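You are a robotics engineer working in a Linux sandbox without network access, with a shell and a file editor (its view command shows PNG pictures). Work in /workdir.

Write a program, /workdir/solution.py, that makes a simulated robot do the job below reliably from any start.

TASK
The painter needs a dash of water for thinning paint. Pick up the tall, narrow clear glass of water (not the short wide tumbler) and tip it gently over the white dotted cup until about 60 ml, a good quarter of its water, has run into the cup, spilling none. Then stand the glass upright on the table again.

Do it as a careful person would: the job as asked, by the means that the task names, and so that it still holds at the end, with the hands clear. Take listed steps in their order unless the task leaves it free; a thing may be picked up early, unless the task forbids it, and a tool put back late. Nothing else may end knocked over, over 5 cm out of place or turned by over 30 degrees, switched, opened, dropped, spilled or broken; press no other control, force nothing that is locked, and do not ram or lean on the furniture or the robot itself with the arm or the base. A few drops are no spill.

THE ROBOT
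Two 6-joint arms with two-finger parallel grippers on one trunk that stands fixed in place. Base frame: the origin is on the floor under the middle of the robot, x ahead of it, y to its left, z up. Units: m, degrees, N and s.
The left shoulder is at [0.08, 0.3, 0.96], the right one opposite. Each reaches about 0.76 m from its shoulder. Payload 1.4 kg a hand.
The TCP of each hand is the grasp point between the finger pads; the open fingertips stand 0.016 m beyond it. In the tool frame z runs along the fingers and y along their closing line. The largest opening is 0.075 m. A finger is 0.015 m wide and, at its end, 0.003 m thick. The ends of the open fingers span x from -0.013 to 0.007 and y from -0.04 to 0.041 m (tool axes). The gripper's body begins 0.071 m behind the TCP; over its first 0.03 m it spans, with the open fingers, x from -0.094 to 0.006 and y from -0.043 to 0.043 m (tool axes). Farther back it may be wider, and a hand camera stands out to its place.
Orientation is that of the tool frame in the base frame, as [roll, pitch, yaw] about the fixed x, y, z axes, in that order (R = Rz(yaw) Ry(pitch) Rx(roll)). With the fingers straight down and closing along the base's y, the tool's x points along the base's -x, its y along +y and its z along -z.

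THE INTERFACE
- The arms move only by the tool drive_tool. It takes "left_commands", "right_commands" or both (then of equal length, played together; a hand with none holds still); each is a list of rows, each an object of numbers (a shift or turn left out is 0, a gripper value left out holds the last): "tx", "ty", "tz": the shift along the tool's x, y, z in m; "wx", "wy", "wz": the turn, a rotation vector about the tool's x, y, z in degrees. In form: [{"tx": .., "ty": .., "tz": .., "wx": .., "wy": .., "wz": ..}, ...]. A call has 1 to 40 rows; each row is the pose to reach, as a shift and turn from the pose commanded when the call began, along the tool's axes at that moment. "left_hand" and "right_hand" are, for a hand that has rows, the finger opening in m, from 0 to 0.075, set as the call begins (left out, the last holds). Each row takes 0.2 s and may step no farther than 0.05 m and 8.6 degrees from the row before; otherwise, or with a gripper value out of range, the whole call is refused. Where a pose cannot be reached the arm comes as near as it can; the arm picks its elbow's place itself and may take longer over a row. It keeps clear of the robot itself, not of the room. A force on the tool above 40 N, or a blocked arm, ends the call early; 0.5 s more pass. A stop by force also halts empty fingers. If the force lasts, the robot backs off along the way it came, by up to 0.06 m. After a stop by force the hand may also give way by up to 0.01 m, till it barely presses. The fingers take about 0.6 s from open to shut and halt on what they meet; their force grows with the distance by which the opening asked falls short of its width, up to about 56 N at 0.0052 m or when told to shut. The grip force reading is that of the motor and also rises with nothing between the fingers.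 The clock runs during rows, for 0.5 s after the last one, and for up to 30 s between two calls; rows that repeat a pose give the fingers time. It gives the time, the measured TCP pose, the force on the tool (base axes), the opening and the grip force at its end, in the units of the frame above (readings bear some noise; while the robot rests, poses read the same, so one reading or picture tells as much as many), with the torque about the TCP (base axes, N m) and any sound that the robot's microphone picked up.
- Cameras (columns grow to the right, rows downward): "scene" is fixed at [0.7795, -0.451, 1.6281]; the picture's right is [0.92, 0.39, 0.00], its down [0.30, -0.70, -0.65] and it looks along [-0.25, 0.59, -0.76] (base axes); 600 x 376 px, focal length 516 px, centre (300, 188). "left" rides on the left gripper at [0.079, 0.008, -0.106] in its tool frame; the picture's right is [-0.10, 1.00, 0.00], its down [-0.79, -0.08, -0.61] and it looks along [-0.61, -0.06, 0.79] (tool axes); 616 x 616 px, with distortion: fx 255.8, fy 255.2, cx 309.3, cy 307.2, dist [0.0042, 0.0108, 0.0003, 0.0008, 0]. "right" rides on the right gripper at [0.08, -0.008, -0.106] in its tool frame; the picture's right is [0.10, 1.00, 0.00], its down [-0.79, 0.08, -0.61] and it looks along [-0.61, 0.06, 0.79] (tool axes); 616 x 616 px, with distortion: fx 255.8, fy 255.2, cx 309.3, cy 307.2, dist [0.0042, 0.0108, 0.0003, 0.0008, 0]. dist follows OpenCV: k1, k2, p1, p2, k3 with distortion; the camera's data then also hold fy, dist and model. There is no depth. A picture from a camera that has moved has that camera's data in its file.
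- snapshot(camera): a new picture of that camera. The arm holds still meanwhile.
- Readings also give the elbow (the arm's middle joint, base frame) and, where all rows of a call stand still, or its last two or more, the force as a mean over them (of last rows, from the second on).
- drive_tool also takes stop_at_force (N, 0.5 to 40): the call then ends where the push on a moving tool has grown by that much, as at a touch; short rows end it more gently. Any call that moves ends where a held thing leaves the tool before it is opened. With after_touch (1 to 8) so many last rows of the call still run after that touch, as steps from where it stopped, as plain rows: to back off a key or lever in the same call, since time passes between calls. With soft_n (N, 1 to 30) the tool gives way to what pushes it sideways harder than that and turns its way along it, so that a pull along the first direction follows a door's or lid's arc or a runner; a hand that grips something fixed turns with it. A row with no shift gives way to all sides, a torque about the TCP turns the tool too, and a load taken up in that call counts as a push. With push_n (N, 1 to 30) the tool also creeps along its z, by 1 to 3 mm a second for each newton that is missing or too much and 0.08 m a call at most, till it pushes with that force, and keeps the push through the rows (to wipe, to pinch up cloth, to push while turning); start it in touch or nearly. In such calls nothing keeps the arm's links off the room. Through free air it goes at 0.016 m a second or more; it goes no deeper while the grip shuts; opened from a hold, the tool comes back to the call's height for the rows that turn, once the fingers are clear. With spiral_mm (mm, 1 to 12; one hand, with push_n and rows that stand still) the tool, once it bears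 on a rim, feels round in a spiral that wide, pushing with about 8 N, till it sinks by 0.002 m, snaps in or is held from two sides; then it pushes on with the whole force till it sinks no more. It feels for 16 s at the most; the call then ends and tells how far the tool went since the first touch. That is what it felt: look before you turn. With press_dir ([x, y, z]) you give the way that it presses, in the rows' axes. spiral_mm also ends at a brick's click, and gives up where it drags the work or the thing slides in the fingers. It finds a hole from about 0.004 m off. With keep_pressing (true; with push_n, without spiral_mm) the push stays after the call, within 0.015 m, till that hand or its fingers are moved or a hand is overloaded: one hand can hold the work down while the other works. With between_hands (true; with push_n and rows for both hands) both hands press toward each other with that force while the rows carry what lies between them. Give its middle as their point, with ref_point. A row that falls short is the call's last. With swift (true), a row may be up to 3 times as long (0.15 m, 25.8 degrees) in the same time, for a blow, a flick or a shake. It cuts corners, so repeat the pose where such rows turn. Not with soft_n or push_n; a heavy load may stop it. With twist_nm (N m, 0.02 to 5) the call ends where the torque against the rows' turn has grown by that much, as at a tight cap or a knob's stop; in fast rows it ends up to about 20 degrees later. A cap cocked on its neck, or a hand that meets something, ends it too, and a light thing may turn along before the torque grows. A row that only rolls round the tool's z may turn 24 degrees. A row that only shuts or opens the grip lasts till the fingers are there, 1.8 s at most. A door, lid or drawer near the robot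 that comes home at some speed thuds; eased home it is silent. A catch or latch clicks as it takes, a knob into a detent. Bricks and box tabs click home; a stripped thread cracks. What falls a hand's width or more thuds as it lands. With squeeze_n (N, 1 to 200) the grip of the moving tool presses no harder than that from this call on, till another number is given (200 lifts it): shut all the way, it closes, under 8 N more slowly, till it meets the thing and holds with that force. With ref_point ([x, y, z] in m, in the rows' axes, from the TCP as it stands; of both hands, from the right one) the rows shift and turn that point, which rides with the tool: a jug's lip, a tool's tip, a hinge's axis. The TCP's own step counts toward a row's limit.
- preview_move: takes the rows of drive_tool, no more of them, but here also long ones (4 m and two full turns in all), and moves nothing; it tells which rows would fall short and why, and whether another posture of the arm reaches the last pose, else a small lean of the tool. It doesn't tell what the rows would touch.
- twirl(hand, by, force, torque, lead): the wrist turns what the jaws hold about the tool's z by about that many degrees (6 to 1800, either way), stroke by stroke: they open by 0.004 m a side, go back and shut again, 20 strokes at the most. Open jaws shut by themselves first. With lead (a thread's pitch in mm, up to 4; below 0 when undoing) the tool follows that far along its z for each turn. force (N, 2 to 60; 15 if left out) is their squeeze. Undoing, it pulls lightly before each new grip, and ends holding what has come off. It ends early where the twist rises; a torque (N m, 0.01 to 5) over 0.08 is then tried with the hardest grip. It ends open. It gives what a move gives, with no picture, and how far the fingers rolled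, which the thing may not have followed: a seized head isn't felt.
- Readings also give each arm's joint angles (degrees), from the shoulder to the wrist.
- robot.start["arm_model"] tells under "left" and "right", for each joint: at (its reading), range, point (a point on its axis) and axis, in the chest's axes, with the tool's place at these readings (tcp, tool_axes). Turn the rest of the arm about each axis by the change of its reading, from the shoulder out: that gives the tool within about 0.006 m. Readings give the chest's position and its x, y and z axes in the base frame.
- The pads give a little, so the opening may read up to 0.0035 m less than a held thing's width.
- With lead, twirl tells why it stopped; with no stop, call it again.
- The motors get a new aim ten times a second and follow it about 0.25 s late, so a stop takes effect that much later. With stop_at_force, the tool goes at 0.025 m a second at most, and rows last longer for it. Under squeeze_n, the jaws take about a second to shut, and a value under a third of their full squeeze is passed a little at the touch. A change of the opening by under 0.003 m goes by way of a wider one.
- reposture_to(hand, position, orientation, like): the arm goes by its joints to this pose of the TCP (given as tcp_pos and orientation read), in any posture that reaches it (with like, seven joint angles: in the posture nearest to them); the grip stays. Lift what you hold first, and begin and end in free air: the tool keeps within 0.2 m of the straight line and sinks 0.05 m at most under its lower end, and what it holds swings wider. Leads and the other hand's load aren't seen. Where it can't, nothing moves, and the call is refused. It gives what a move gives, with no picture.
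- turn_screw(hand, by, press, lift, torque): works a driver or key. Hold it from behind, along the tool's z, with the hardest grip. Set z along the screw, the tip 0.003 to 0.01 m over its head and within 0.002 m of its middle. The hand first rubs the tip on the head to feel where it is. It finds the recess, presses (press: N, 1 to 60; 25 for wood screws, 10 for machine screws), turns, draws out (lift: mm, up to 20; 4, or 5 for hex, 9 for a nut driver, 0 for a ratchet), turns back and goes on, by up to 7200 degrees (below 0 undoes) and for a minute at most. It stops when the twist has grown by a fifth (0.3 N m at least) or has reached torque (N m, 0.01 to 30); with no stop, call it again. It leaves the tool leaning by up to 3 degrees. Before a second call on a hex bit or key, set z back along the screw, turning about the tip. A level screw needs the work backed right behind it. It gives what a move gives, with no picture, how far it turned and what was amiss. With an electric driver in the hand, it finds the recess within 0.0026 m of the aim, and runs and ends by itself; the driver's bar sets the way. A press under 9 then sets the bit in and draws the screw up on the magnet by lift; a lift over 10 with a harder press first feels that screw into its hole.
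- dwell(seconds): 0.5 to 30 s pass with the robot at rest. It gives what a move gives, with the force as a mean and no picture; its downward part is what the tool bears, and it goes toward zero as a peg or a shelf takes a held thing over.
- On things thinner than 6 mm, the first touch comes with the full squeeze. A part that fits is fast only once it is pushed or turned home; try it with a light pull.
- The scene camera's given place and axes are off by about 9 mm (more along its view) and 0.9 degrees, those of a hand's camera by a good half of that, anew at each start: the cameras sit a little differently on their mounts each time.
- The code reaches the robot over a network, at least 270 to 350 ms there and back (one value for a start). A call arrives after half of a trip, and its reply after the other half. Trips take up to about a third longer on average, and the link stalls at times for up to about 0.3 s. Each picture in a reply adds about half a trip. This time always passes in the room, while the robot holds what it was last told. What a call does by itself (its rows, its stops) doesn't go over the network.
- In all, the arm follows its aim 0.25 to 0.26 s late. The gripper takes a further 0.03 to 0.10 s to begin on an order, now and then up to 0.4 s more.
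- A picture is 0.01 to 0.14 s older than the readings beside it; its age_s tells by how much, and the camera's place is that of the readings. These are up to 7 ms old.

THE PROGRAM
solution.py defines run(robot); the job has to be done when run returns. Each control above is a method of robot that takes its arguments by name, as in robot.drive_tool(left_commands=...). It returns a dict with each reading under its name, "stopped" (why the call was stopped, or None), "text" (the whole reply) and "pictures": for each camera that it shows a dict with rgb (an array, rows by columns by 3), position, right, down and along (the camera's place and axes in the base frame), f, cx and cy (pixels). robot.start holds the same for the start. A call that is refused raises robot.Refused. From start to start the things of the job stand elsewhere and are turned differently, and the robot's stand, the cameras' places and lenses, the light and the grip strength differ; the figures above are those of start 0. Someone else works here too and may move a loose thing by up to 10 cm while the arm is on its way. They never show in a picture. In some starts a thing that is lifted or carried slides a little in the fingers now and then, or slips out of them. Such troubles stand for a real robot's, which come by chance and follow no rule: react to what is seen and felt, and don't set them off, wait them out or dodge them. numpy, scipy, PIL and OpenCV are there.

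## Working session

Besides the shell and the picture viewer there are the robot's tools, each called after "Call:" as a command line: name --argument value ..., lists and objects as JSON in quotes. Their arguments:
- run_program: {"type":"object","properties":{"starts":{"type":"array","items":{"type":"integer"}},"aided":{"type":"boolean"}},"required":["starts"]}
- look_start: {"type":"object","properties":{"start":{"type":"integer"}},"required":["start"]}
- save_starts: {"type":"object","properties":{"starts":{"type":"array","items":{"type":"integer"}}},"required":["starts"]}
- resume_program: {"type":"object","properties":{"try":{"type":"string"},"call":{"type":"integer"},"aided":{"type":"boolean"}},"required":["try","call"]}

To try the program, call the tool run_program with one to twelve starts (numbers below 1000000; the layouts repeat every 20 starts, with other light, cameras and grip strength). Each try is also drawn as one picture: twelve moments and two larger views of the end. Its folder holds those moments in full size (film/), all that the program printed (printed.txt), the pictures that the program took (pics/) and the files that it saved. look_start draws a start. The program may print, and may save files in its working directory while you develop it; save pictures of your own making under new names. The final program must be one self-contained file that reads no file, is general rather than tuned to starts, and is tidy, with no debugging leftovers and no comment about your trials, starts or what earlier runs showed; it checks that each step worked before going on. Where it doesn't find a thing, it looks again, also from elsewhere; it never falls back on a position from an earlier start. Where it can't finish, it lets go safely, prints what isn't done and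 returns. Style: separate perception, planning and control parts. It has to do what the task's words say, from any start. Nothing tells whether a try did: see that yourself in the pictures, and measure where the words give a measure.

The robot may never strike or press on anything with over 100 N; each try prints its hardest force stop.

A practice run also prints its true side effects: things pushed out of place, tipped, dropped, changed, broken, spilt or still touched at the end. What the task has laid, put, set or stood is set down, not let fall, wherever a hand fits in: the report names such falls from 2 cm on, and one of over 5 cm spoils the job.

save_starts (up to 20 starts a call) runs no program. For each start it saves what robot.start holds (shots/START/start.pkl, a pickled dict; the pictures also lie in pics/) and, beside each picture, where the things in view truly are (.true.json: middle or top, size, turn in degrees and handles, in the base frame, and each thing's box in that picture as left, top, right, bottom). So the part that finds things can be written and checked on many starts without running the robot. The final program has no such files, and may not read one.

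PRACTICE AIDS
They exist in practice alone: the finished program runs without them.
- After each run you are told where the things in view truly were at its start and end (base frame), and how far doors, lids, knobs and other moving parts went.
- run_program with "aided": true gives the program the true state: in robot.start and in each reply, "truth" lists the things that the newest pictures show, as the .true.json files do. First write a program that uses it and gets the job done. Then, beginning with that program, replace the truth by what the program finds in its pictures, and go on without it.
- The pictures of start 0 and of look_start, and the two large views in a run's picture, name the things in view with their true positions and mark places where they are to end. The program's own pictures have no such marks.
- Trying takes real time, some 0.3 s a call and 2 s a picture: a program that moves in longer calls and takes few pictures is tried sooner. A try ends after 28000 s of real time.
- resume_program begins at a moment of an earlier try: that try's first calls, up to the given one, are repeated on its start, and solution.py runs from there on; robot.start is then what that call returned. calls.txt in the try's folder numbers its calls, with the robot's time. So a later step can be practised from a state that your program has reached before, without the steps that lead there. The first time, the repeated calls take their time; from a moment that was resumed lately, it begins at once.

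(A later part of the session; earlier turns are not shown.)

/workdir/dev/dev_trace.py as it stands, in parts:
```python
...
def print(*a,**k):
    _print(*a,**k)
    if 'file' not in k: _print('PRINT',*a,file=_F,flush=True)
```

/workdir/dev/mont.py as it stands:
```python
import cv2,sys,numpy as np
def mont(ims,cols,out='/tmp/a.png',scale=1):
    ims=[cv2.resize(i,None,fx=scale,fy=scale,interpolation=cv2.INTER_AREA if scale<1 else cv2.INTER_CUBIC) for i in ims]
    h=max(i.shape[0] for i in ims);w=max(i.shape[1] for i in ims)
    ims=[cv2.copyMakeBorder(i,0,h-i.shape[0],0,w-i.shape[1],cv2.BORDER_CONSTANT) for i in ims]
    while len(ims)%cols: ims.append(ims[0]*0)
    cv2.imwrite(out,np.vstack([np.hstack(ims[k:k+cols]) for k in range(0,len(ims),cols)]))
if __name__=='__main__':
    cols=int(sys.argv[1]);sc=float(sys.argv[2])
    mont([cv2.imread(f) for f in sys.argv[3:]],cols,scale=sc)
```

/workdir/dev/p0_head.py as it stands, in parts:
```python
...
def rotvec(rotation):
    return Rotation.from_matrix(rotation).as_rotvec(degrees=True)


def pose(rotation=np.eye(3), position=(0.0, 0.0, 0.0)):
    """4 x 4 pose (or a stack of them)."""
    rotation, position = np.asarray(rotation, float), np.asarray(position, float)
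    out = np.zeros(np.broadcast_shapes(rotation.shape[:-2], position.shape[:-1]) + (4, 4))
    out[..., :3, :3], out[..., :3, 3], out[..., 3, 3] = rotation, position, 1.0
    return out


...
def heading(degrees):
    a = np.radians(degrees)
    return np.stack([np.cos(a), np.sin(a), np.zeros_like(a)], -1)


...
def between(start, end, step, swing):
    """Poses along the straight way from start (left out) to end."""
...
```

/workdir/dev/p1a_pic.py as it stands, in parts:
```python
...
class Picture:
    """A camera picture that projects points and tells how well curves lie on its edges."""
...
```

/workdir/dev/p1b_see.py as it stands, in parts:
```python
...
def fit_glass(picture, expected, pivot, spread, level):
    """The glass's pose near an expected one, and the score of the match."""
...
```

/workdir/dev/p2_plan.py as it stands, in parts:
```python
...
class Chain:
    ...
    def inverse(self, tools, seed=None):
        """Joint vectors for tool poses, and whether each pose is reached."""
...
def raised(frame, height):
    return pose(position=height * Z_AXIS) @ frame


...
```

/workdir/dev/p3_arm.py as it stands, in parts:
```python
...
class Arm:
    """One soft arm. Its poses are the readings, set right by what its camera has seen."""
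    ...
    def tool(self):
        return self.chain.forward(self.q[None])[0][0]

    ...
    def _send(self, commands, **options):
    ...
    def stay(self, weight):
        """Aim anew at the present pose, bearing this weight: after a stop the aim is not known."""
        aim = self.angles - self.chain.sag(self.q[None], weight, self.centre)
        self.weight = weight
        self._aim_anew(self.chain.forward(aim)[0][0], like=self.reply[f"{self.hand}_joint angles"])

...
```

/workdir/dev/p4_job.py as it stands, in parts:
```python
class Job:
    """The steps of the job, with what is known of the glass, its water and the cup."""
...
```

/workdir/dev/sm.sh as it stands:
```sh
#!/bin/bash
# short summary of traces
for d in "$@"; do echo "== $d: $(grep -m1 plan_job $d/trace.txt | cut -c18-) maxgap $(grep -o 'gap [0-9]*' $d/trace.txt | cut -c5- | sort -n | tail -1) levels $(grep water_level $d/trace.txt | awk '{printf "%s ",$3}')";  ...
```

Call:
run_program --starts '[35,20,30,28]' --aided true

```text
start 35: the program ran to its end; ended at 140 s after 49 calls; force stops 0; side effects: none; picture: runs/011_start35/film.png
truly, at the start (base frame, m): tall glass middle [0.625, -0.195, 0.835], turned 85.0 degrees; dotted coffee cup middle [0.626, 0.006, 0.798], turned -43.0 degrees; painting table top [0.87, 0.2, 0.76], turned -90.0 degrees; title card middle [0.725, -0.375, 0.762], its own corners [[0.685, -0.313, 0.76], [0.689, -0.44, 0.76], [0.765, -0.437, 0.76], [0.761, -0.31, 0.76]], 100% lying open; eraser middle [0.75, -0.27, 0.766], turned -164.0 degrees; daisy sketch card middle [0.74, -0.185, 0.762], its own corners [[0.691, -0.144, 0.76], [0.684, -0.217, 0.76], [0.789, -0.226, 0.76], [0.795, -0.153, 0.76]], 100% lying open; plum paint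 marker middle [0.794, 0.263, 0.767], turned -125.0 degrees; ink pad middle [0.76, -0.525, 0.768], turned -90.0 degrees; white paint marker middle [0.808, 0.249, 0.768], turned -155.0 degrees; plum marker cap middle [0.813, 0.307, 0.769], turned -126.0 degrees; blank watercolour card middle [0.75, 0.535, 0.761], its own corners [[0.695, 0.568, 0.76], [0.7, 0.495, 0.76], [0.805, 0.502, 0.76], [0.8, 0.576, 0.76]], 100% lying open; white marker cap middle [0.825, 0.294, 0.769], turned -155.0 degrees
truly, at the end (base frame, m): tall glass middle [0.627, -0.196, 0.835], turned 87.0 degrees; dotted coffee cup middle [0.626, 0.006, 0.798], turned -43.0 degrees; daisy sketch card middle [0.74, -0.185, 0.762], its own corners [[0.691, -0.144, 0.76], [0.684, -0.217, 0.76], [0.789, -0.226, 0.76], [0.795, -0.153, 0.76]], 100% lying open; eraser middle [0.75, -0.27, 0.766], turned -164.0 degrees; title card middle [0.725, -0.375, 0.762], its own corners [[0.685, -0.313, 0.76], [0.689, -0.44, 0.76], [0.765, -0.437, 0.76], [0.761, -0.31, 0.76]], 100% lying open; drawing pencil middle [0.84, -0.33, 0.764], turned -78.0 degrees; ink pad middle [0.76, -0.525, 0.768], turned -90.0 degrees; paper test strip middle [0.812, 0.019, 0.761], its own corners [[0.799, 0.098, 0.76], [0.804, -0.06, 0.76], [0.826, -0.059, 0.76], [0.82, 0.098, 0.76]], 100% lying open
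About 79 ml have left the glass.

start 20: the program ran to its end; ended at 104 s after 36 calls; force stops 0; side effects: none; picture: runs/011_start20/film.png
truly, at the start (base frame, m): tall glass middle [0.728, -0.018, 0.835], turned -131.0 degrees; dotted coffee cup middle [0.614, 0.138, 0.798], turned -88.0 degrees; painting table top [0.87, 0.2, 0.76], turned -90.0 degrees; title card middle [0.725, -0.375, 0.762], its own corners [[0.685, -0.313, 0.76], [0.689, -0.44, 0.76], [0.765, -0.437, 0.76], [0.761, -0.31, 0.76]], 100% lying open; eraser middle [0.75, -0.27, 0.766], turned -164.0 degrees; daisy sketch card middle [0.74, -0.185, 0.762], its own corners [[0.691, -0.144, 0.76], [0.684, -0.217, 0.76], [0.789, -0.226, 0.76], [0.795, -0.153, 0.76]], 100% lying open; plum paint marker middle [0.794, 0.263, 0.767], turned -125.0 degrees; ink pad middle [0.76, -0.525, 0.768], turned -90.0 degrees; white paint marker middle [0.808, 0.249, 0.768], turned -155.0 degrees; plum marker cap middle [0.813, 0.307, 0.769], turned -126.0 degrees; blank watercolour card middle [0.75, 0.535, 0.761], its own corners [[0.695, 0.568, 0.76], [0.7, 0.495, 0.76], [0.805, 0.502, 0.76], [0.8, 0.576, 0.76]], 100% lying open
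truly, at the end (base frame, m): tall glass middle [0.724, -0.017, 0.835], turned -130.0 degrees; dotted coffee cup middle [0.614, 0.138, 0.798], turned -88.0 degrees; painting table top [0.87, 0.2, 0.76], turned -90.0 degrees; daisy sketch card middle [0.74, -0.185, 0.762], its own corners [[0.691, -0.144, 0.76], [0.684, -0.217, 0.76], [0.789, -0.226, 0.76], [0.795, -0.153, 0.76]], 100% lying open; paper test strip middle [0.812, 0.019, 0.761], its own corners [[0.799, 0.098, 0.76], [0.804, -0.06, 0.76], [0.826, -0.059, 0.76], [0.82, 0.098, 0.76]], 100% lying open; eraser middle [0.75, -0.27, 0.766], turned -164.0 degrees; gold marker cap middle [0.902, -0.096, 0.768], turned -124.0 degrees; orange paint marker middle [0.898, 0.006, 0.767], turned -123.0 degrees; pink paint marker middle [0.856, 0.111, 0.766], turned -110.0 degrees; yellow paint marker middle [0.893, 0.056, 0.767], turned -123.0 degrees; pink marker cap middle [0.828, 0.161, 0.768], turned 147.0 degrees; title card middle [0.725, -0.375, 0.762], its own corners [[0.685, -0.313, 0.76], [0.689, -0.44, 0.76], [0.765, -0.437, 0.76], [0.761, -0.31, 0.76]], 100% lying open; gold metallic marker middle [0.928, -0.056, 0.767], turned -124.0 degrees; drawing pencil middle [0.84, -0.33, 0.764], turned -78.0 degrees; orange marker cap middle [0.924, 0.047, 0.767], turned -123.0 degrees; red paint marker middle [0.925, 0.075, 0.767], turned -126.0 degrees
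About 67 ml have left the glass.

start 30: the program ran to its end; ended at 296 s after 109 calls; force stops 0; side effects: none; picture: runs/011_start30/film.png
truly, at the start (base frame, m): tall glass middle [0.684, -0.052, 0.835], turned 49.0 degrees; dotted coffee cup middle [0.656, 0.16, 0.798], turned 124.0 degrees; painting table top [0.87, 0.2, 0.76], turned -90.0 degrees; title card middle [0.725, -0.375, 0.762], its own corners [[0.685, -0.313, 0.76], [0.689, -0.44, 0.76], [0.765, -0.437, 0.76], [0.761, -0.31, 0.76]], 100% lying open; eraser middle [0.75, -0.27, 0.766], turned -164.0 degrees; daisy sketch card middle [0.74, -0.185, 0.762], its own corners [[0.691, -0.144, 0.76], [0.684, -0.217, 0.76], [0.789, -0.226, 0.76], [0.795, -0.153, 0.76]], 100% lying open; plum paint marker middle [0.794, 0.263, 0.767], turned -125.0 degrees; white paint marker middle [0.808, 0.249, 0.768], turned -155.0 degrees; ink pad middle [0.76, -0.525, 0.768], turned -90.0 degrees; blank watercolour card middle [0.75, 0.535, 0.761], its own corners [[0.695, 0.568, 0.76], [0.7, 0.495, 0.76], [0.805, 0.502, 0.76], [0.8, 0.576, 0.76]], 100% lying open
truly, at the end (base frame, m): tall glass middle [0.656, -0.031, 0.835], turned 47.0 degrees; dotted coffee cup middle [0.656, 0.16, 0.798], turned 124.0 degrees; paper test strip middle [0.812, 0.019, 0.761], its own corners [[0.799, 0.098, 0.76], [0.804, -0.06, 0.76], [0.826, -0.059, 0.76], [0.82, 0.098, 0.76]], 100% lying open; daisy sketch card middle [0.74, -0.185, 0.762], its own corners [[0.691, -0.144, 0.76], [0.684, -0.217, 0.76], [0.789, -0.226, 0.76], [0.795, -0.153, 0.76]], 100% lying open; pink paint marker middle [0.856, 0.111, 0.766], turned -110.0 degrees; plum paint marker middle [0.794, 0.263, 0.767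], turned -125.0 degrees; stained backing sheet middle [0.826, 0.23, 0.76], its own corners [[0.716, 0.335, 0.76], [0.694, 0.155, 0.761], [0.937, 0.125, 0.761], [0.959, 0.306, 0.76]], 100% lying open; yellow paint marker middle [0.893, 0.056, 0.767], turned -123.0 degrees; orange paint marker middle [0.898, 0.006, 0.767], turned -123.0 degrees; eraser middle [0.75, -0.27, 0.766], turned -164.0 degrees; red paint marker middle [0.925, 0.075, 0.767], turned -126.0 degrees; gold marker cap middle [0.902, -0.096, 0.768], turned -124.0 degrees; yellow marker cap middle [0.92, 0.096, 0.767], turned -123.0 degrees; orange marker cap middle [0.924, 0.047, 0.767], turned -123.0 degrees; gold metallic marker middle [0.928, -0.056, 0.767], turned -124.0 degrees
Trouble: the left arm was stopped: stopped in row 7 (left hand): the arm was blocked; the commanded pose is now the measured one.
Trouble: the left arm was stopped: stopped in row 7 (left hand): the arm was blocked; the commanded pose is now the measured one.
Trouble: the left arm was stopped: stopped in row 7 (left hand): the held thing left the tool; the commanded pose is now the measured one.
Trouble: the glass does not stand where it was expected.
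Trouble: the glass does not stand where it was expected.
About 56 ml have left the glass.

start 28: the program ran to its end; ended at 147 s after 55 calls; force stops 0; side effects: none; picture: runs/011_start28/film.png
truly, at the start (base frame, m): tall glass middle [0.708, 0.026, 0.835], turned 103.0 degrees; dotted coffee cup middle [0.58, 0.212, 0.798], turned -142.0 degrees; painting table top [0.82, 0.25, 0.76], turned -90.0 degrees; title card middle [0.675, -0.325, 0.762], its own corners [[0.635, -0.263, 0.76], [0.639, -0.39, 0.76], [0.715, -0.387, 0.76], [0.711, -0.26, 0.76]], 100% lying open; eraser middle [0.7, -0.22, 0.766], turned -164.0 degrees; daisy sketch card middle [0.69, -0.135, 0.762], its own corners [[0.641, -0.094, 0.76], [0.634, -0.167, 0.76], [0.739, -0.176, 0.76], [0.745, -0.103, 0.76]], 100% lying open; plum paint marker middle [0.744, 0.313, 0.767], turned -125.0 degrees; ink pad middle [0.71, -0.475, 0.768], turned -90.0 degrees; white paint marker middle [0.758, 0.299, 0.768], turned -155.0 degrees; plum marker cap middle [0.763, 0.357, 0.769], turned -126.0 degrees; white marker cap middle [0.775, 0.344, 0.769], turned -155.0 degrees; stained backing sheet middle [0.776, 0.28, 0.76], its own corners [[0.666, 0.385, 0.76], [0.644, 0.205, 0.761], [0.887, 0.175, 0.761], [0.909, 0.356, 0.76]], 100% lying open; pink marker cap middle [0.778, 0.211, 0.768], turned 147.0 degrees; drawing pencil middle [0.79, -0.28, 0.764], turned -78.0 degrees; dark blue marker cap middle [0.792, 0.428, 0.767], turned -37.0 degrees; blank watercolour card middle [0.7, 0.585, 0.761], its own corners [[0.645, 0.618, 0.76], [0.65, 0.545, 0.76], [0.755, 0.552, 0.76], [0.75, 0.626, 0.76]], 100% lying open
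truly, at the end (base frame, m): tall glass middle [0.708, 0.026, 0.835], turned 103.0 degrees; dotted coffee cup middle [0.58, 0.212, 0.798], turned -142.0 degrees; painting table top [0.82, 0.25, 0.76], turned -90.0 degrees; paper test strip middle [0.762, 0.069, 0.761], its own corners [[0.749, 0.148, 0.76], [0.754, -0.01, 0.76], [0.776, -0.009, 0.76], [0.77, 0.148, 0.76]], 100% lying open; daisy sketch card middle [0.69, -0.135, 0.762], its own corners [[0.641, -0.094, 0.76], [0.634, -0.167, 0.76], [0.739, -0.176, 0.76], [0.745, -0.103, 0.76]], 100% lying open; pink paint marker middle [0.806, 0.161, 0.766], turned -110.0 degrees; pink marker cap middle [0.778, 0.211, 0.768], turned 147.0 degrees; yellow paint marker middle [0.843, 0.106, 0.767], turned -123.0 degrees; orange paint marker middle [0.848, 0.056, 0.767], turned -123.0 degrees; white paint marker middle [0.758, 0.299, 0.768], turned -155.0 degrees; plum paint marker middle [0.744, 0.313, 0.767], turned -125.0 degrees; gold marker cap middle [0.852, -0.046, 0.768], turned -124.0 degrees; stained backing sheet middle [0.776, 0.28, 0.76], its own corners [[0.666, 0.385, 0.76], [0.644, 0.205, 0.761], [0.887, 0.175, 0.761], [0.909, 0.356, 0.76]], 100% lying open; red paint marker middle [0.875, 0.125, 0.767], turned -126.0 degrees; eraser middle [0.7, -0.22, 0.766], turned -164.0 degrees; orange marker cap middle [0.874, 0.097, 0.767], turned -123.0 degrees
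Trouble: the glass does not stand where it was expected.
Trouble: the glass does not stand where it was expected.
Trouble: the glass does not stand where it was expected.
Trouble: the glass does not stand where it was expected.
Trouble: the glass does not stand where it was expected.
Not done: the cup has not got its water.
About 0 ml have left the glass.
```

```bash
cd /workdir; dev/sm.sh runs/011_*; echo; cut -c1-170 runs/011_start28/trace.txt | head -60
```

```text
== runs/011_start20:  right h0.082 yaw 22 cost 2.8 maxgap 85 levels 96.7 96.7 96.9 72.3 72.2 
PRINT About 67 ml have left the glass.
62.5 want 35.0 est 34.6 true 35 ;67.9 want 52.0 est 52.4 true 53 ;74.5 want 71.0 est 70.8 true 72 ;
== runs/011_start28:  left h0.082 yaw -14 cost 3.1 maxgap 11 levels 
PRINT Trouble: the glass does not stand where it was expected.
PRINT Trouble: the glass does not stand where it was expected.
PRINT Trouble: the glass does not stand where it was expected.
PRINT Trouble: the glass does not stand where it was expected.
PRINT Trouble: the glass does not stand where it was expected.
PRINT Not done: the cup has not got its water.
PRINT About 0 ml have left the glass.

== runs/011_start30:  left h0.089 yaw -29 cost 3.4 maxgap 79 levels 96.4 96.6 97.1 97.1 96.6 96.3 96.3 96.7 96.1 96.0 96.1 96.4 96.6 96.1 96.3 96.6 75.8 76.5 
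  move 7 t 49.1 W 5.0 gap 0 err -8,4,-28 dq 0,11,3,31,-1,0 w 0.0605 stopped in row 7 (left hand): the arm was blocked; the commanded pose is now the measured one  
PRINT Trouble: the left arm was stopped: stopped in row 7 (left hand): the arm was blocked; the commanded pose is now the measured one.
  move 7 t 106.9 W 5.0 gap 0 err -7,5,-27 dq 0,16,-5,33,3,1 w 0.0605 stopped in row 7 (left hand): the arm was blocked; the commanded pose is now the measured one  
PRINT Trouble: the left arm was stopped: stopped in row 7 (left hand): the arm was blocked; the commanded pose is now the measured one.
  move 7 t 171.9 W 5.0 gap 0 err 14,-8,67 dq 1,-30,-16,-47,3,-1 w 0.0 stopped in row 7 (left hand): the held thing left the tool; the commanded pose is now the measured o
PRINT Trouble: the left arm was stopped: stopped in row 7 (left hand): the held thing left the tool; the commanded pose is now the measured one.
PRINT Trouble: the glass does not stand where it was expected.
PRINT Trouble: the glass does not stand where it was expected.
PRINT About 56 ml have left the glass.
248.8 want 35.0 est 34.9 true 34 ;254.5 want 52.0 est 52.1 true 52 ;261.9 want 70.9 est 70.8 true 70 ;
== runs/011_start35:  right h0.082 yaw 9 cost 2.8 maxgap 68 levels 96.6 97.1 96.9 97.1 81.8 66.6 68.1 
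PRINT About 79 ml have left the glass.
65.5 want 35.0 est 34.7 true 35 ;71.0 want 52.0 est 52.1 true 52 ;76.6 want 70.9 est 70.8 true 69 ;97.9 want 35.0 est 34.7 true 35 ;103.7 want 52.0 est 51.7 true 52 ;109.6 want 72.8 est 72.4 true 73 ;

survey
  pic 0 scene  tall 708,26,835 0 dott 580,212,798 0
    find_glass 0.49 705,17,760
    find_cup 0.58 586,193,760 h100
approach
    plan_job 0.58 left h0.082 yaw -14 cost 3.1
  move 16 t 11.4 W 0.0 gap 5 err -1,0,-1 dq 0,-1,4,-4,0,-1 w 0.075   
  pic 1 scene  tall 708,26,835 0 dott 580,212,798 0
    find_glass 0.49 705,17,760
    find_cup 0.57 586,193,760 h101
  pic 2 left off 0,0,0,0,0,0 tall 708,26,835 0 dott 580,212,798 0
    mount_error 0.76 -4,3,3
    fit_glass 0.48 s0.49 d 1,6,8 lean [-1.3 -0.9] tilt 1.6 foot 710,23,768
  move 7 t 22.3 W 0.0 gap 3 err 2,3,0 dq -3,1,-2,2,2,0 w 0.075   
  pic 3 left off 0,0,1,11,-6,11 tall 708,26,835 0 dott 580,212,798 0
    fit_glass 0.36 s0.36 d 3,2,-1 lean [ 0.2 -0.3] tilt 0.4 foot 705,23,759
PRINT Trouble: the glass does not stand where it was expected.
put_down
let_go
  move 1 t 28.0 W 0.0 gap 11 err 0,2,-3 dq -1,3,0,0,4,-2 w 0.075   
back_away
  move 6 t 30.1 W 0.0 gap 10 err -2,-1,1 dq 1,-4,4,-1,-2,1 w 0.075   
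survey
  pic 4 scene  tall 708,26,835 0 dott 580,212,798 0
    find_glass 0.50 705,17,760
    find_cup 0.57 586,193,760 h100
approach
    plan_job 0.57 left h0.082 yaw -14 cost 3.1
  move 16 t 43.3 W 0.0 gap 5 err 1,1,-3 dq -1,4,4,-10,1,-2 w 0.075   
  pic 5 scene  tall 708,26,835 0 dott 580,212,798 0
    find_glass 0.50 705,17,760
    find_cup 0.57 586,193,760 h100
  pic 6 left off 0,0,1,11,-6,11 tall 708,26,835 0 dott 580,212,798 0
    mount_error 0.75 0,0,0
    fit_glass 0.50 s0.50 d -5,4,0 lean [-0.5 -0.3] tilt 0.6 foot 703,23,760
  move 7 t 53.7 W 0.0 gap 4 err 0,0,-1 dq 1,1,-1,2,4,1 w 0.075   
  pic 7 left off 0,1,1,13,-6,13 tall 708,26,835 0 dott 580,212,798 0
    fit_glass 0.36 s0.36 d 4,2,-1 lean [ 0.4 -0. ] tilt 0.4 foot 705,23,758
PRINT Trouble: the glass does not stand where it was expected.
put_down
let_go
  move 1 t 59.5 W 0.0 gap 11 err -2,1,-4 dq 1,3,6,-10,3,0 w 0.075   
back_away
  move 6 t 61.6 W 0.0 gap 10 err -1,-1,1 dq 1,0,-4,6,-2,0 w 0.075   
survey
  pic 8 scene  tall 708,26,835 0 dott 580,212,798 0
    find_glass 0.50 705,17,760
    find_cup 0.57 586,193,760 h100
approach
    plan_job 0.57 left h0.082 yaw -14 cost 3.1
  move 16 t 74.6 W 0.0 gap 5 err -2,-3,0 dq 4,0,-1,2,2,2 w 0.075   
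  pic 9 scene  tall 708,26,835 0 dott 580,212,798 0
    find_glass 0.50 705,17,760
    find_cup 0.57 586,193,760 h100
  pic 10 left off 0,1,1,13,-6,13 tall 708,26,835 0 dott 580,212,798 0
    mount_error 0.74 0,0,0
    fit_glass 0.49 s0.49 d -4,4,-2 lean [0.6 0.4] tilt 0.7 foot 701,22,758
  move 8 t 83.5 W 0.0 gap 4 err 0,4,-2 dq -3,1,2,0,2,-2 w 0.075   
  pic 11 left off 0,0,1,11,-6,11 tall 708,26,835 0 dott 580,212,798 0
    fit_glass 0.38 s0.38 d 2,1,0 lean [ 0.3 -0.3] tilt 0.4 foot 705,23,759
```

```bash
cd /workdir; grep -vE "^ +(find_|mount|water)" runs/011_start30/trace.txt | cut -c1-190 | sed -n 14,130p
```

```text
    fit_glass 0.55 s0.55 d 1,1,0 lean [-0.  0.] tilt 0.1 foot 686,-51,767
  move 5 t 32.4 W 0.0 gap 8 err 0,2,1 dq -2,-2,1,4,-2,-1 w 0.0749   
  pic 5 left off 0,0,0,-3,6,-7 tall 684,-52,835 0 dott 656,160,798 0
    fit_glass 0.45 s0.46 d 0,6,1 lean [ 0. -0.] tilt 0.0 foot 689,-46,768
  move 1 t 36.6 W 0.0 gap 10 err 2,0,5 dq -1,-1,-2,-5,0,-1 w 0.0749   
  pic 6 left off 0,0,0,-3,1,-7 tall 684,-52,835 0 dott 656,160,798 0
    fit_glass 0.41 s0.41 d 0,0,0 lean [ 0.1 -0.1] tilt 0.2 foot 688,-47,768
pick_up
  pic 7 left off 0,0,0,-3,2,-7 tall 684,-51,835 0 dott 656,160,798 0
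    fit_glass 0.39 s0.39 d -1,0,0 lean [-0.2  0. ] tilt 0.2 foot 689,-47,768
    fit_glass 0.39 s0.39 d -1,0,25 lean [-0.2  0. ] tilt 0.3 foot 689,-47,768
  move 7 t 49.1 W 5.0 gap 0 err -8,4,-28 dq 0,11,3,31,-1,0 w 0.0605 stopped in row 7 (left hand): the arm was blocked; the commanded pose is now the measured one  
PRINT Trouble: the left arm was stopped: stopped in row 7 (left hand): the arm was blocked; the commanded pose is now the measured one.
put_down
  pic 8 left off 0,0,0,-3,2,-7 tall 675,-46,837 5 dott 656,160,798 0
    fit_glass 0.36 s0.36 d -1,0,-2 lean [-0.7 -0.1] tilt 3.9 foot 674,-39,768
    fit_glass 0.36 s0.36 d -1,0,23 lean [-0.8 -0.1] tilt 3.9 foot 674,-39,768
  move 2 t 56.0 W 0.0 gap 8 err 0,0,0 dq 0,0,2,-5,0,0 w 0.0608   
  pic 9 left off 0,0,0,-3,2,-7 tall 671,-44,835 1 dott 656,160,798 0
    fit_glass 0.37 s0.38 d 0,0,2 lean [0.6 0. ] tilt 0.4 foot 674,-40,768
    fit_glass 0.37 s0.38 d 0,0,27 lean [0.7 0. ] tilt 0.4 foot 674,-40,768
let_go
  move 9 t 64.2 W 0.0 gap 9 err 0,-1,-1 dq 1,3,-2,-1,-1,0 w 0.0749   
  pic 10 left off 0,0,0,-3,2,-7 tall 671,-43,835 0 dott 656,160,798 0
    fit_glass 0.51 s0.52 d -1,-7,0 lean [ 0.2 -0. ] tilt 0.2 foot 670,-45,768
back_away
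  move 5 t 68.6 W 0.0 gap 8 err 0,2,1 dq -1,-2,-2,7,2,1 w 0.0749   
survey
  pic 11 scene  tall 671,-43,835 0 dott 656,160,798 0
approach
    plan_job 0.54 left h0.082 yaw -29 cost 2.6
  move 16 t 80.4 W 0.0 gap 4 err -2,-7,-1 dq 7,4,-2,-4,0,4 w 0.0749   
  pic 12 scene  tall 671,-43,835 0 dott 656,160,798 0
  pic 13 left off 0,0,0,-4,1,-7 tall 671,-43,835 0 dott 656,160,798 0
    fit_glass 0.60 s0.60 d -10,-12,7 lean [0.  0.6] tilt 0.6 foot 671,-47,767
  move 7 t 89.0 W 0.0 gap 4 err -2,2,-1 dq -2,-3,6,1,-3,0 w 0.0749   
  pic 14 left off 0,0,0,-4,12,-5 tall 671,-43,835 0 dott 656,160,798 0
    fit_glass 0.52 s0.52 d -2,2,0 lean [ 0.3 -0.3] tilt 0.5 foot 673,-38,768
  move 4 t 93.2 W 0.0 gap 7 err 1,2,1 dq -3,-2,-2,7,-3,-5 w 0.0749   
  pic 15 left off 0,0,0,-5,11,-4 tall 671,-43,835 0 dott 656,160,798 0
    fit_glass 0.55 s0.55 d 1,2,0 lean [-0.1  0.2] tilt 0.2 foot 675,-38,768
  move 5 t 97.5 W 0.0 gap 8 err -1,0,1 dq 1,-4,4,1,3,-1 w 0.0749   
  pic 16 left off 0,0,0,-5,10,-5 tall 671,-43,835 0 dott 656,160,798 0
    fit_glass 0.45 s0.45 d 0,1,0 lean [-1.2  0.1] tilt 1.2 foot 676,-38,768
pick_up
  pic 17 left off 0,0,0,-2,2,-8 tall 671,-43,835 0 dott 656,160,798 0
    fit_glass 0.47 s0.47 d -1,0,0 lean [-1.   0.1] tilt 1.1 foot 674,-40,767
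  move 7 t 106.9 W 5.0 gap 0 err -7,5,-27 dq 0,16,-5,33,3,1 w 0.0605 stopped in row 7 (left hand): the arm was blocked; the commanded pose is now the measured one  
PRINT Trouble: the left arm was stopped: stopped in row 7 (left hand): the arm was blocked; the commanded pose is now the measured one.
put_down
  pic 18 left off 0,0,0,-2,2,-8 tall 664,-37,837 5 dott 656,160,798 0
    fit_glass 0.42 s0.42 d 0,0,1 lean [ 0.7 -0.1] tilt 5.2 foot 660,-32,771
    fit_glass 0.41 s0.42 d 0,0,26 lean [ 0.8 -0. ] tilt 5.3 foot 660,-32,771
  move 3 t 112.9 W 0.0 gap 4 err 0,0,4 dq 0,-5,5,-6,0,0 w 0.0608   
  pic 19 left off 0,0,0,-2,2,-8 tall 658,-34,835 0 dott 656,160,798 0
    fit_glass 0.43 s0.43 d 0,0,0 lean [0.3 0.1] tilt 0.3 foot 661,-32,768
    fit_glass 0.42 s0.43 d 0,0,25 lean [0.3 0.1] tilt 0.3 foot 661,-32,768
let_go
  move 9 t 120.9 W 0.0 gap 9 err -1,0,-2 dq 0,1,3,-4,-1,0 w 0.0749   
  pic 20 left off 0,0,0,-2,2,-8 tall 658,-34,835 0 dott 656,160,798 0
    fit_glass 0.53 s0.53 d -2,-5,0 lean [ 0.6 -0.2] tilt 0.7 foot 656,-35,767
back_away
  move 6 t 125.5 W 0.0 gap 11 err 0,1,-2 dq 0,1,-1,4,2,0 w 0.0749   
survey
  pic 21 scene  tall 658,-34,835 0 dott 656,160,798 0
approach
    plan_job 0.54 left h0.082 yaw -28 cost 2.5
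  move 16 t 138.7 W 0.0 gap 5 err -2,-3,0 dq 2,-1,3,-3,-4,1 w 0.0749   
  pic 22 scene  tall 658,-34,835 0 dott 656,160,798 0
  pic 23 left off 0,0,0,-2,2,-8 tall 658,-34,835 0 dott 656,160,798 0
    fit_glass 0.59 s0.59 d -9,-12,6 lean [0.8 0.3] tilt 0.8 foot 658,-37,766
  move 7 t 147.3 W 0.0 gap 4 err 0,4,-3 dq -2,0,2,4,2,1 w 0.0749   
  pic 24 left off 0,0,0,-4,8,-7 tall 658,-34,835 0 dott 656,160,798 0
    fit_glass 0.52 s0.52 d -3,1,1 lean [ 0.4 -0.3] tilt 0.5 foot 659,-33,768
  move 4 t 151.7 W 0.0 gap 6 err 2,0,0 dq -1,3,-8,8,0,-1 w 0.0749   
  pic 25 left off 0,0,-1,-8,10,-4 tall 658,-34,835 0 dott 656,160,798 0
    fit_glass 0.55 s0.55 d 1,3,-1 lean [0.1 0.2] tilt 0.3 foot 662,-32,770
  move 5 t 156.3 W 0.0 gap 6 err 0,0,0 dq 0,-1,2,-1,-1,-1 w 0.0749   
  pic 26 left off 0,0,-1,-8,8,-6 tall 658,-34,835 0 dott 656,160,798 0
    fit_glass 0.45 s0.46 d 0,4,0 lean [-0.7  0.1] tilt 0.7 foot 665,-30,770
  move 1 t 160.1 W 0.0 gap 11 err 2,0,3 dq 0,-1,2,-9,4,0 w 0.0749   
  pic 27 left off 0,0,0,-6,2,-8 tall 658,-34,835 0 dott 656,160,798 0
    fit_glass 0.41 s0.41 d -1,0,0 lean [-0.6 -0.1] tilt 0.6 foot 664,-30,769
pick_up
  pic 28 left off 0,0,0,-4,2,-9 tall 659,-33,835 0 dott 656,160,798 0
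    fit_glass 0.43 s0.43 d -1,0,0 lean [-0.6  0.2] tilt 0.7 foot 663,-29,768
    fit_glass 0.42 s0.43 d -1,0,25 lean [-0.6  0.2] tilt 0.7 foot 663,-29,768
  move 7 t 171.9 W 5.0 gap 0 err 14,-8,67 dq 1,-30,-16,-47,3,-1 w 0.0 stopped in row 7 (left hand): the held thing left the tool; the commanded pose is now the measured one  
PRINT Trouble: the left arm was stopped: stopped in row 7 (left hand): the held thing left the tool; the commanded pose is now the measured one.
put_down
let_go
  move 8 t 177.7 W 0.0 gap 7 err -1,0,0 dq 1,-1,4,-5,0,0 w 0.0749   
  pic 29 left off 0,0,0,-4,2,-9 tall 655,-30,835 0 dott 656,160,798 0
    fit_glass 0.32 s0.33 d 11,-2,5 lean [-3.9 -0.6] tilt 4.0 foot 704,-53,773
PRINT Trouble: the glass does not stand where it was expected.
let_go
  move 1 t 182.9 W 0.0 gap 7 err 0,0,0 dq 0,0,0,0,0,0 w 0.0749   
  pic 30 left off 0,0,0,-4,2,-9 tall 655,-30,835 0 dott 656,160,798 0
    fit_glass 0.31 s0.33 d 12,-2,5 lean [-3.9 -0.6] tilt 3.9 foot 704,-53,773
PRINT Trouble: the glass does not stand where it was expected.
back_away
  move 6 t 187.5 W 0.0 gap 12 err -1,1,-3 dq -1,2,-2,7,-2,1 w 0.0749   
survey
  pic 31 scene  tall 655,-30,835 0 dott 656,160,798 0
approach
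    plan_job 0.54 left h0.082 yaw -28 cost 2.5
  move 16 t 199.1 W 0.0 gap 3 err -1,-4,1 dq 3,1,-4,2,-3,2 w 0.0749   
  pic 32 scene  tall 655,-30,835 0 dott 656,160,798 0
  pic 33 left off 0,0,0,-4,2,-9 tall 655,-30,835 0 dott 656,160,798 0
    fit_glass 0.60 s0.61 d -9,-12,7 lean [0.5 0.4] tilt 0.7 foot 655,-34,767
  move 7 t 208.8 W 0.0 gap 4 err -1,3,-2 dq 0,0,8,-8,5,-1 w 0.0749   
  pic 34 left off 0,0,0,-4,10,-7 tall 655,-30,835 0 dott 656,160,798 0
    fit_glass 0.53 s0.53 d -3,0,0 lean [ 0.2 -0.5] tilt 0.5 foot 655,-28,767
  move 4 t 213.2 W 0.0 gap 7 err 1,1,0 dq -1,-1,-2,5,3,1 w 0.0749   
  pic 35 left off 0,0,0,-5,12,-4 tall 655,-30,835 0 dott 656,160,798 0
    fit_glass 0.55 s0.55 d 1,4,0 lean [0.5 0.2] tilt 0.5 foot 658,-25,768
  move 5 t 217.8 W 0.0 gap 7 err 1,0,0 dq -1,1,-6,8,-4,0 w 0.0749   
```

```bash
cd /workdir/dev; sed -n 10,18p ../runs/011_start30/calls.txt; cat mk.sh; cat > e6.py <<'E'

def run(robot):
    np.set_printoptions(precision=1,suppress=True,linewidth=200)
    S=dict(robot.start)
    class R:
        start=S
        def __getattr__(s,n): return getattr(robot,n)
    if 'left' not in S.get('pictures',{}): S['pictures']={'left':dict(right=[1,0,0],down=[0,1,0],along=[0,0,1],position=[0,0,0])}
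    A=Arm(R(),'left');A.centre=np.array([.028,0,.005]);T0=A.tool
    f=open('out.txt','w')
    A.stay(0.0)
    def go(tag,fn):
        t0=A.reply['clock']
        try:
            fn();T=A.command;qc=A.chain.inverse(T[None],A.q)[0][0]
            print(tag,'dt',round(A.reply['clock']-t0,1),'gap',round(np.linalg.norm(T[:3,3]-A.tool[:3,3])*1000),round(np.linalg.norm(rotvec(T[:3,:3]@A.tool[:3,:3].T)),1),'dq',(qc-A.q)[1:4],'up',round((A.tool[2,3]-T0[2,3])*1000),'F',A.reply['left_wrist_force'],file=f,flush=True);return True
        except Halt as e:
            print(tag,'BLOCKED',str(e)[25:70],'dt',round(A.reply['clock']-t0,1),'up',round((A.tool[2,3]-T0[2,3])*1000),file=f,flush=True)
            go(' stay',lambda:A.stay(5.0));return False
    at=lambda z:raised(T0,z)
    for W,z in ((2,0),(4,0),(5,.008),(5,.016),(5,.024),(5,.032)):
        go(f'lift {W} {z}',lambda:A.run(at(z)[None],np.array([float(W)]),rest=False))
    def up(z0=.08,z1=.10):
        go(' reset',lambda:A.run(between(A.tool,at(z0),.03,5),rest=False))
        go(' up',lambda:A.run(at(z1)[None],rest=False))
    go('high',lambda:A.run(between(A.tool,at(.08),.03,5),rest=False))
    up()
    for n in (1,1,2,3,4,6):
        if not go(f'still {n}',lambda:A._send(np.repeat(A.command[None],n,0))): break
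    up()
    go('still 20',lambda:A._send(np.repeat(A.command[None],20,0)))
    up()
    go('creep 20x1mm',lambda:A.run(between(A.tool,raised(A.tool,.02),.001,5),rest=False))
    up()
    go('move 10x5mm',lambda:A.run(between(A.tool,raised(A.tool,.05),.005,5),rest=False))
    f.close()
E
./mk.sh e6.py
```

```text
10 27.6 s snapshot
11 32.4 s drive_tool
12 32.7 s snapshot
13 36.6 s drive_tool
14 37.0 s snapshot
15 41.9 s drive_tool
16 42.3 s snapshot
17 49.1 s drive_tool
18 50.1 s reposture_to
#!/bin/sh
cd /workdir/dev; cat p0_head.py p1a_pic.py p1b_see.py p2_plan.py p3_arm.py p4_job.py "$@" > ../solution.py; python -m py_compile ../solution.py && wc -l ../solution.py
1166 ../solution.py
```

Call:
resume_program --try "011_start30" --call 16

```text
start 30: the program ran to its end; ended at 93 s after 31 calls; force stops 0; side effects: brush jar is still touched; picture: runs/012_start30/film.png
truly, at the start (base frame, m): tall glass middle [0.684, -0.052, 0.835], turned 49.0 degrees; dotted coffee cup middle [0.656, 0.16, 0.798], turned 124.0 degrees; painting table top [0.87, 0.2, 0.76], turned -90.0 degrees; title card middle [0.725, -0.375, 0.762], its own corners [[0.685, -0.313, 0.76], [0.689, -0.44, 0.76], [0.765, -0.437, 0.76], [0.761, -0.31, 0.76]], 100% lying open; eraser middle [0.75, -0.27, 0.766], turned -164.0 degrees; daisy sketch card middle [0.74, -0.185, 0.762], its own corners [[0.691, -0.144, 0.76], [0.684, -0.217, 0.76], [0.789, -0.226, 0.76], [0.795, -0.153, 0.76]], 100% lying open; plum paint marker middle [0.794, 0.263, 0.767], turned -125.0 degrees; white paint marker middle [0.808, 0.249, 0.768], turned -155.0 degrees; ink pad middle [0.76, -0.525, 0.768], turned -90.0 degrees; blank watercolour card middle [0.75, 0.535, 0.761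], its own corners [[0.695, 0.568, 0.76], [0.7, 0.495, 0.76], [0.805, 0.502, 0.76], [0.8, 0.576, 0.76]], 100% lying open
truly, at the end (base frame, m): tall glass middle [0.68, -0.046, 0.97], turned 49.0 degrees; dotted coffee cup middle [0.656, 0.16, 0.798], turned 124.0 degrees; paper test strip middle [0.812, 0.019, 0.761], its own corners [[0.799, 0.098, 0.76], [0.804, -0.06, 0.76], [0.826, -0.059, 0.76], [0.82, 0.098, 0.76]], 100% lying open; daisy sketch card middle [0.74, -0.185, 0.762], its own corners [[0.691, -0.144, 0.76], [0.684, -0.217, 0.76], [0.789, -0.226, 0.76], [0.795, -0.153, 0.76]], 100% lying open; orange paint marker middle [0.898, 0.006, 0.767], turned -123.0 degrees; gold marker cap middle [0.902, -0.096, 0.768], turned -124.0 degrees; yellow paint marker middle [0.893, 0.056, 0.767], turned -123.0 degrees; pink paint marker middle [0.856, 0.111, 0.766], turned -110.0 degrees; eraser middle [0.75, -0.27, 0.766], turned -164.0 degrees; gold metallic marker middle [0.928, -0.056, 0.767], turned -124.0 degrees; orange marker cap middle [0.924, 0.047, 0.767], turned -123.0 degrees; red paint marker middle [0.925, 0.075, 0.767], turned -126.0 degrees; yellow marker cap middle [0.92, 0.096, 0.767], turned -123.0 degrees; green paint marker middle [0.969, 0.061, 0.767], turned -106.0 degrees; sky blue paint marker middle [0.992, 0.043, 0.767], turned -111.0 degrees; red marker cap middle [0.952, 0.115, 0.767], turned -126.0 degrees
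```

```bash
cd /workdir; cat runs/012_start30/out.txt
```

```text
lift 2 0 dt 1.0 gap 24 4.1 dq [-0.8 -0.2 -3.1] up 1 F [-13.7, 6.3, 0.6]
lift 4 0 dt 1.1 gap 50 7.9 dq [-1.8 -0.5 -5.6] up 3 F [2.6, -1.3, -1.5]
lift 5 0.008 dt 1.0 gap 73 9.4 dq [-3.4 -1.3 -4.7] up 5 F [14.3, -7.9, -10.7]
lift 5 0.016 BLOCKED  stopped in row 1 (left hand): the arm was bl dt 1.6 up 2
 stay dt 1.0 gap 67 9.9 dq [-2.4 -1.4 -6.1] up 4 F [-3.2, 1.7, -5.2]
lift 5 0.024 BLOCKED  stopped in row 2 (left hand): the arm was bl dt 1.8 up 2
 stay dt 1.0 gap 67 9.7 dq [-2.2 -1.8 -5.7] up 5 F [-2.3, 0.6, -6.0]
lift 5 0.032 dt 1.3 gap 100 13.4 dq [-4.1 -2.2 -7. ] up 21 F [7.0, -4.3, -10.0]
high dt 1.5 gap 87 11.3 dq [-3.7 -2.4 -5.2] up 81 F [11.9, -6.5, -7.6]
 reset dt 1.0 gap 83 11.1 dq [-3.3 -2.3 -5.5] up 81 F [-0.4, 0.4, -7.2]
 up BLOCKED  stopped in row 2 (left hand): the arm was bl dt 1.8 up 50
 stay dt 1.0 gap 67 9.9 dq [-2.3 -2.  -5.7] up 49 F [-12.3, 6.7, -6.0]
still 1 dt 1.1 gap 67 9.9 dq [-2.3 -1.9 -5.8] up 49 F [-6.8, 4.1, -6.3]
still 1 dt 1.0 gap 67 9.9 dq [-2.3 -1.8 -5.8] up 49 F [-6.3, 3.7, -5.3]
still 2 dt 1.3 gap 66 9.8 dq [-2.3 -1.8 -5.7] up 50 F [-6.4, 2.5, -5.1]
still 3 dt 1.4 gap 66 9.8 dq [-2.4 -1.7 -5.8] up 50 F [-6.0, 4.1, -5.9]
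still 4 dt 1.6 gap 66 9.8 dq [-2.3 -1.7 -5.8] up 50 F [-6.3, 3.1, -5.4]
still 6 dt 2.1 gap 66 9.8 dq [-2.4 -1.6 -5.9] up 50 F [-5.9, 1.7, -6.2]
 reset BLOCKED  stopped in row 3 (left hand): the arm was bl dt 1.9 up 33
 stay dt 1.1 gap 67 10.0 dq [-2.4 -1.6 -6. ] up 33 F [-5.6, 3.7, -5.8]
 up dt 1.8 gap 91 12.0 dq [-3.5 -2.9 -5.6] up 97 F [-6.9, 3.8, -8.2]
still 20 BLOCKED  stopped in row 20 (left hand): the arm was b dt 5.3 up 53
 stay dt 1.1 gap 67 9.7 dq [-2.3 -1.9 -5.5] up 54 F [-6.1, 4.2, -5.3]
 reset dt 1.2 gap 85 11.6 dq [-3.6 -1.6 -6.4] up 75 F [9.3, -5.0, -6.4]
 up BLOCKED  stopped in row 2 (left hand): the arm was bl dt 1.8 up 49
 stay dt 1.0 gap 66 9.8 dq [-2.3 -1.6 -5.8] up 49 F [1.0, -0.9, -5.6]
creep 20x1mm dt 5.1 gap 81 10.5 dq [-3.5 -2.7 -4.3] up 63 F [4.1, -3.2, -6.2]
 reset dt 1.2 gap 60 9.2 dq [-1.7 -1.8 -5.7] up 85 F [4.7, -3.4, -3.4]
 up dt 1.1 gap 98 12.9 dq [-3.6 -3.6 -5.8] up 85 F [-9.3, 5.7, -7.8]
move 10x5mm dt 3.0 gap 76 10.8 dq [-2.5 -2.7 -5.6] up 142 F [-1.1, 1.1, -8.2]
```

```bash
cd /workdir; python3 dev/mont.py 2 1 runs/011_start28/v03_left.png runs/011_start30/v07_left.png
```

```text
(no output)
```

View /tmp/a.png

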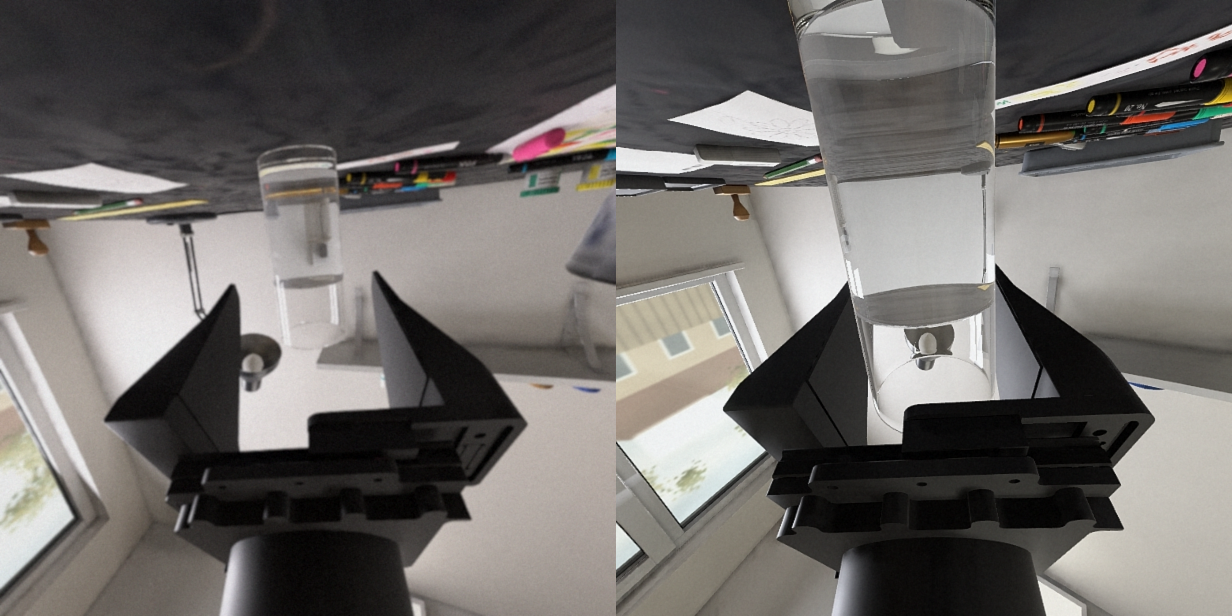

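```bash
cd /workdir/dev; cat > lib2.py <<'E'
import os,sys,pickle,glob,cv2,numpy as np
src=''.join(open('/workdir/dev/'+f).read() for f in 'p0_head.py p1a_pic.py p1b_see.py p2_plan.py p3_arm.py p4_job.py'.split())
exec(compile(src,'parts','exec'),globals())
def load(run,n):
    L=pickle.load(open(f'/workdir/runs/{run}/log.pkl','rb'));e=L[n]
    d=dict(e['data']);d['rgb']=cv2.imread(f"/workdir/runs/{run}/v{n:02d}_{e['cam']}.png")[:,:,::-1]
    P=Picture(d,0.015 if e['cam']=='scene' else .06);P.frame=e['frame'];return P,e
def logs(run): return pickle.load(open(f'/workdir/runs/{run}/log.pkl','rb'))
E
cat > th1.py <<'E'
from lib2 import *
rng=np.random.default_rng(1)
for run,ns in (('011_start28',(2,3)),('011_start30',(2,3,4,5)),('011_start20',(2,3,4,5)),('011_start35',(2,3,4))):
    for n in ns:
        P,e=load(run,n);sp=Job.FIRST_SIGHT if n==2 else Job.NEXT_SIGHT
        g,s=fit_glass(P,e['place'],P.position,sp,.0966)
        fs=[]
        for k in range(6):
            off=rng.uniform(.03,.09)*heading(rng.uniform(0,360))
            G=pose(position=off)@g
            h,t=fit_glass(P,G,P.position,sp,.0966)
            if np.linalg.norm(h[:3,3]-g[:3,3])>.012: fs.append((round(t,2),round(np.linalg.norm(off)*1000)))
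        print(run,n,'true',round(s,2),'false',[(float(a),b) for a,b in fs],flush=True)
E
time python3 th1.py
```

```text
011_start28 2 true 0.49 false [(0.37, 61), (0.34, 63)]
011_start28 3 true 0.36 false [(0.11, 50), (0.18, 48), (0.21, 38), (0.16, 42), (0.14, 75), (0.28, 59)]
011_start30 2 true 0.63 false [(0.16, 88), (0.17, 62), (0.44, 40), (0.43, 67), (0.41, 67)]
011_start30 3 true 0.51 false [(0.18, 58), (0.25, 68), (0.16, 66), (0.09, 80), (0.19, 61)]
011_start30 4 true 0.55 false [(0.4, 39), (0.24, 71), (0.4, 41), (0.37, 41), (0.2, 81), (0.02, 83)]
011_start30 5 true 0.46 false [(0.17, 46), (0.2, 69), (0.04, 80), (0.02, 43), (0.22, 78), (0.09, 39)]
011_start20 2 true 0.53 false [(0.23, 84), (0.39, 65), (0.41, 70), (0.41, 80), (0.41, 76)]
011_start20 3 true 0.53 false [(0.29, 80), (0.16, 80), (0.18, 53), (0.16, 71), (0.21, 54), (0.16, 46)]
011_start20 4 true 0.54 false [(0.19, 36), (0.15, 53), (0.1, 69), (0.07, 82), (0.16, 79), (0.12, 63)]
011_start20 5 true 0.51 false [(0.15, 90), (0.28, 45), (0.11, 45), (0.19, 72), (0.09, 53), (0.06, 70)]
011_start35 2 true 0.57 false []
011_start35 3 true 0.39 false [(0.24, 88), (0.2, 77), (0.14, 66), (0.13, 71), (0.33, 43)]
011_start35 4 true 0.4 false [(0.17, 60), (0.17, 48), (0.2, 62), (0.15, 88), (0.17, 48), (0.16, 37)]
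real	1m50.257s
user	1m48.559s
sys	0m1.728s
```

```bash
cd /workdir/dev; cat > th2.py <<'E'
from lib2 import *
rng=np.random.default_rng(2)
out=[]
for run,ns in (('011_start28',(3,)),('011_start30',(3,4)),('011_start20',(3,4)),('011_start35',(3,4)),('010_start38',(3,4))):
    for n in ns:
        P,e=load(run,n);sp=Job.NEXT_SIGHT
        g,s=fit_glass(P,e['place'],P.position,sp,.0966)
        for k in range(9):
            off=rng.uniform(.015,.07)*heading(rng.uniform(0,360))
            G=pose(position=off)@g
            h,t=fit_glass(P,G,P.position,sp,.0966)
            mid=lambda T:(T@(0,0,.075,1))[:3]
            e2=(np.linalg.inv(g)@np.r_[mid(h),1])[:2]
            if np.linalg.norm(e2)>.008 and t>.2: out.append((round(t,2),round(np.linalg.norm(mid(h)-mid(G))*1000),np.round(e2*1000).astype(int).tolist()))
for o in sorted(out): print(float(o[0]),'corr',o[1],'left',o[2])
E
time python3 th2.py
```

```text
0.2 corr 8 left [-5, -61]
0.2 corr 23 left [25, 64]
0.2 corr 27 left [-43, -52]
0.21 corr 13 left [6, 62]
0.22 corr 24 left [-45, -75]
0.22 corr 24 left [53, 66]
0.23 corr 20 left [-3, -53]
0.25 corr 16 left [40, 7]
0.25 corr 27 left [67, -4]
0.25 corr 29 left [26, -3]
0.26 corr 20 left [43, 8]
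0.29 corr 23 left [17, -1]
0.31 corr 15 left [19, 0]
0.33 corr 12 left [23, 4]
0.33 corr 23 left [23, 3]
0.36 corr 11 left [28, -4]
0.37 corr 8 left [27, -4]
0.37 corr 27 left [19, -5]
0.37 corr 28 left [28, -5]
0.38 corr 9 left [21, 2]
real	1m51.599s
user	1m50.526s
sys	0m1.236s
```

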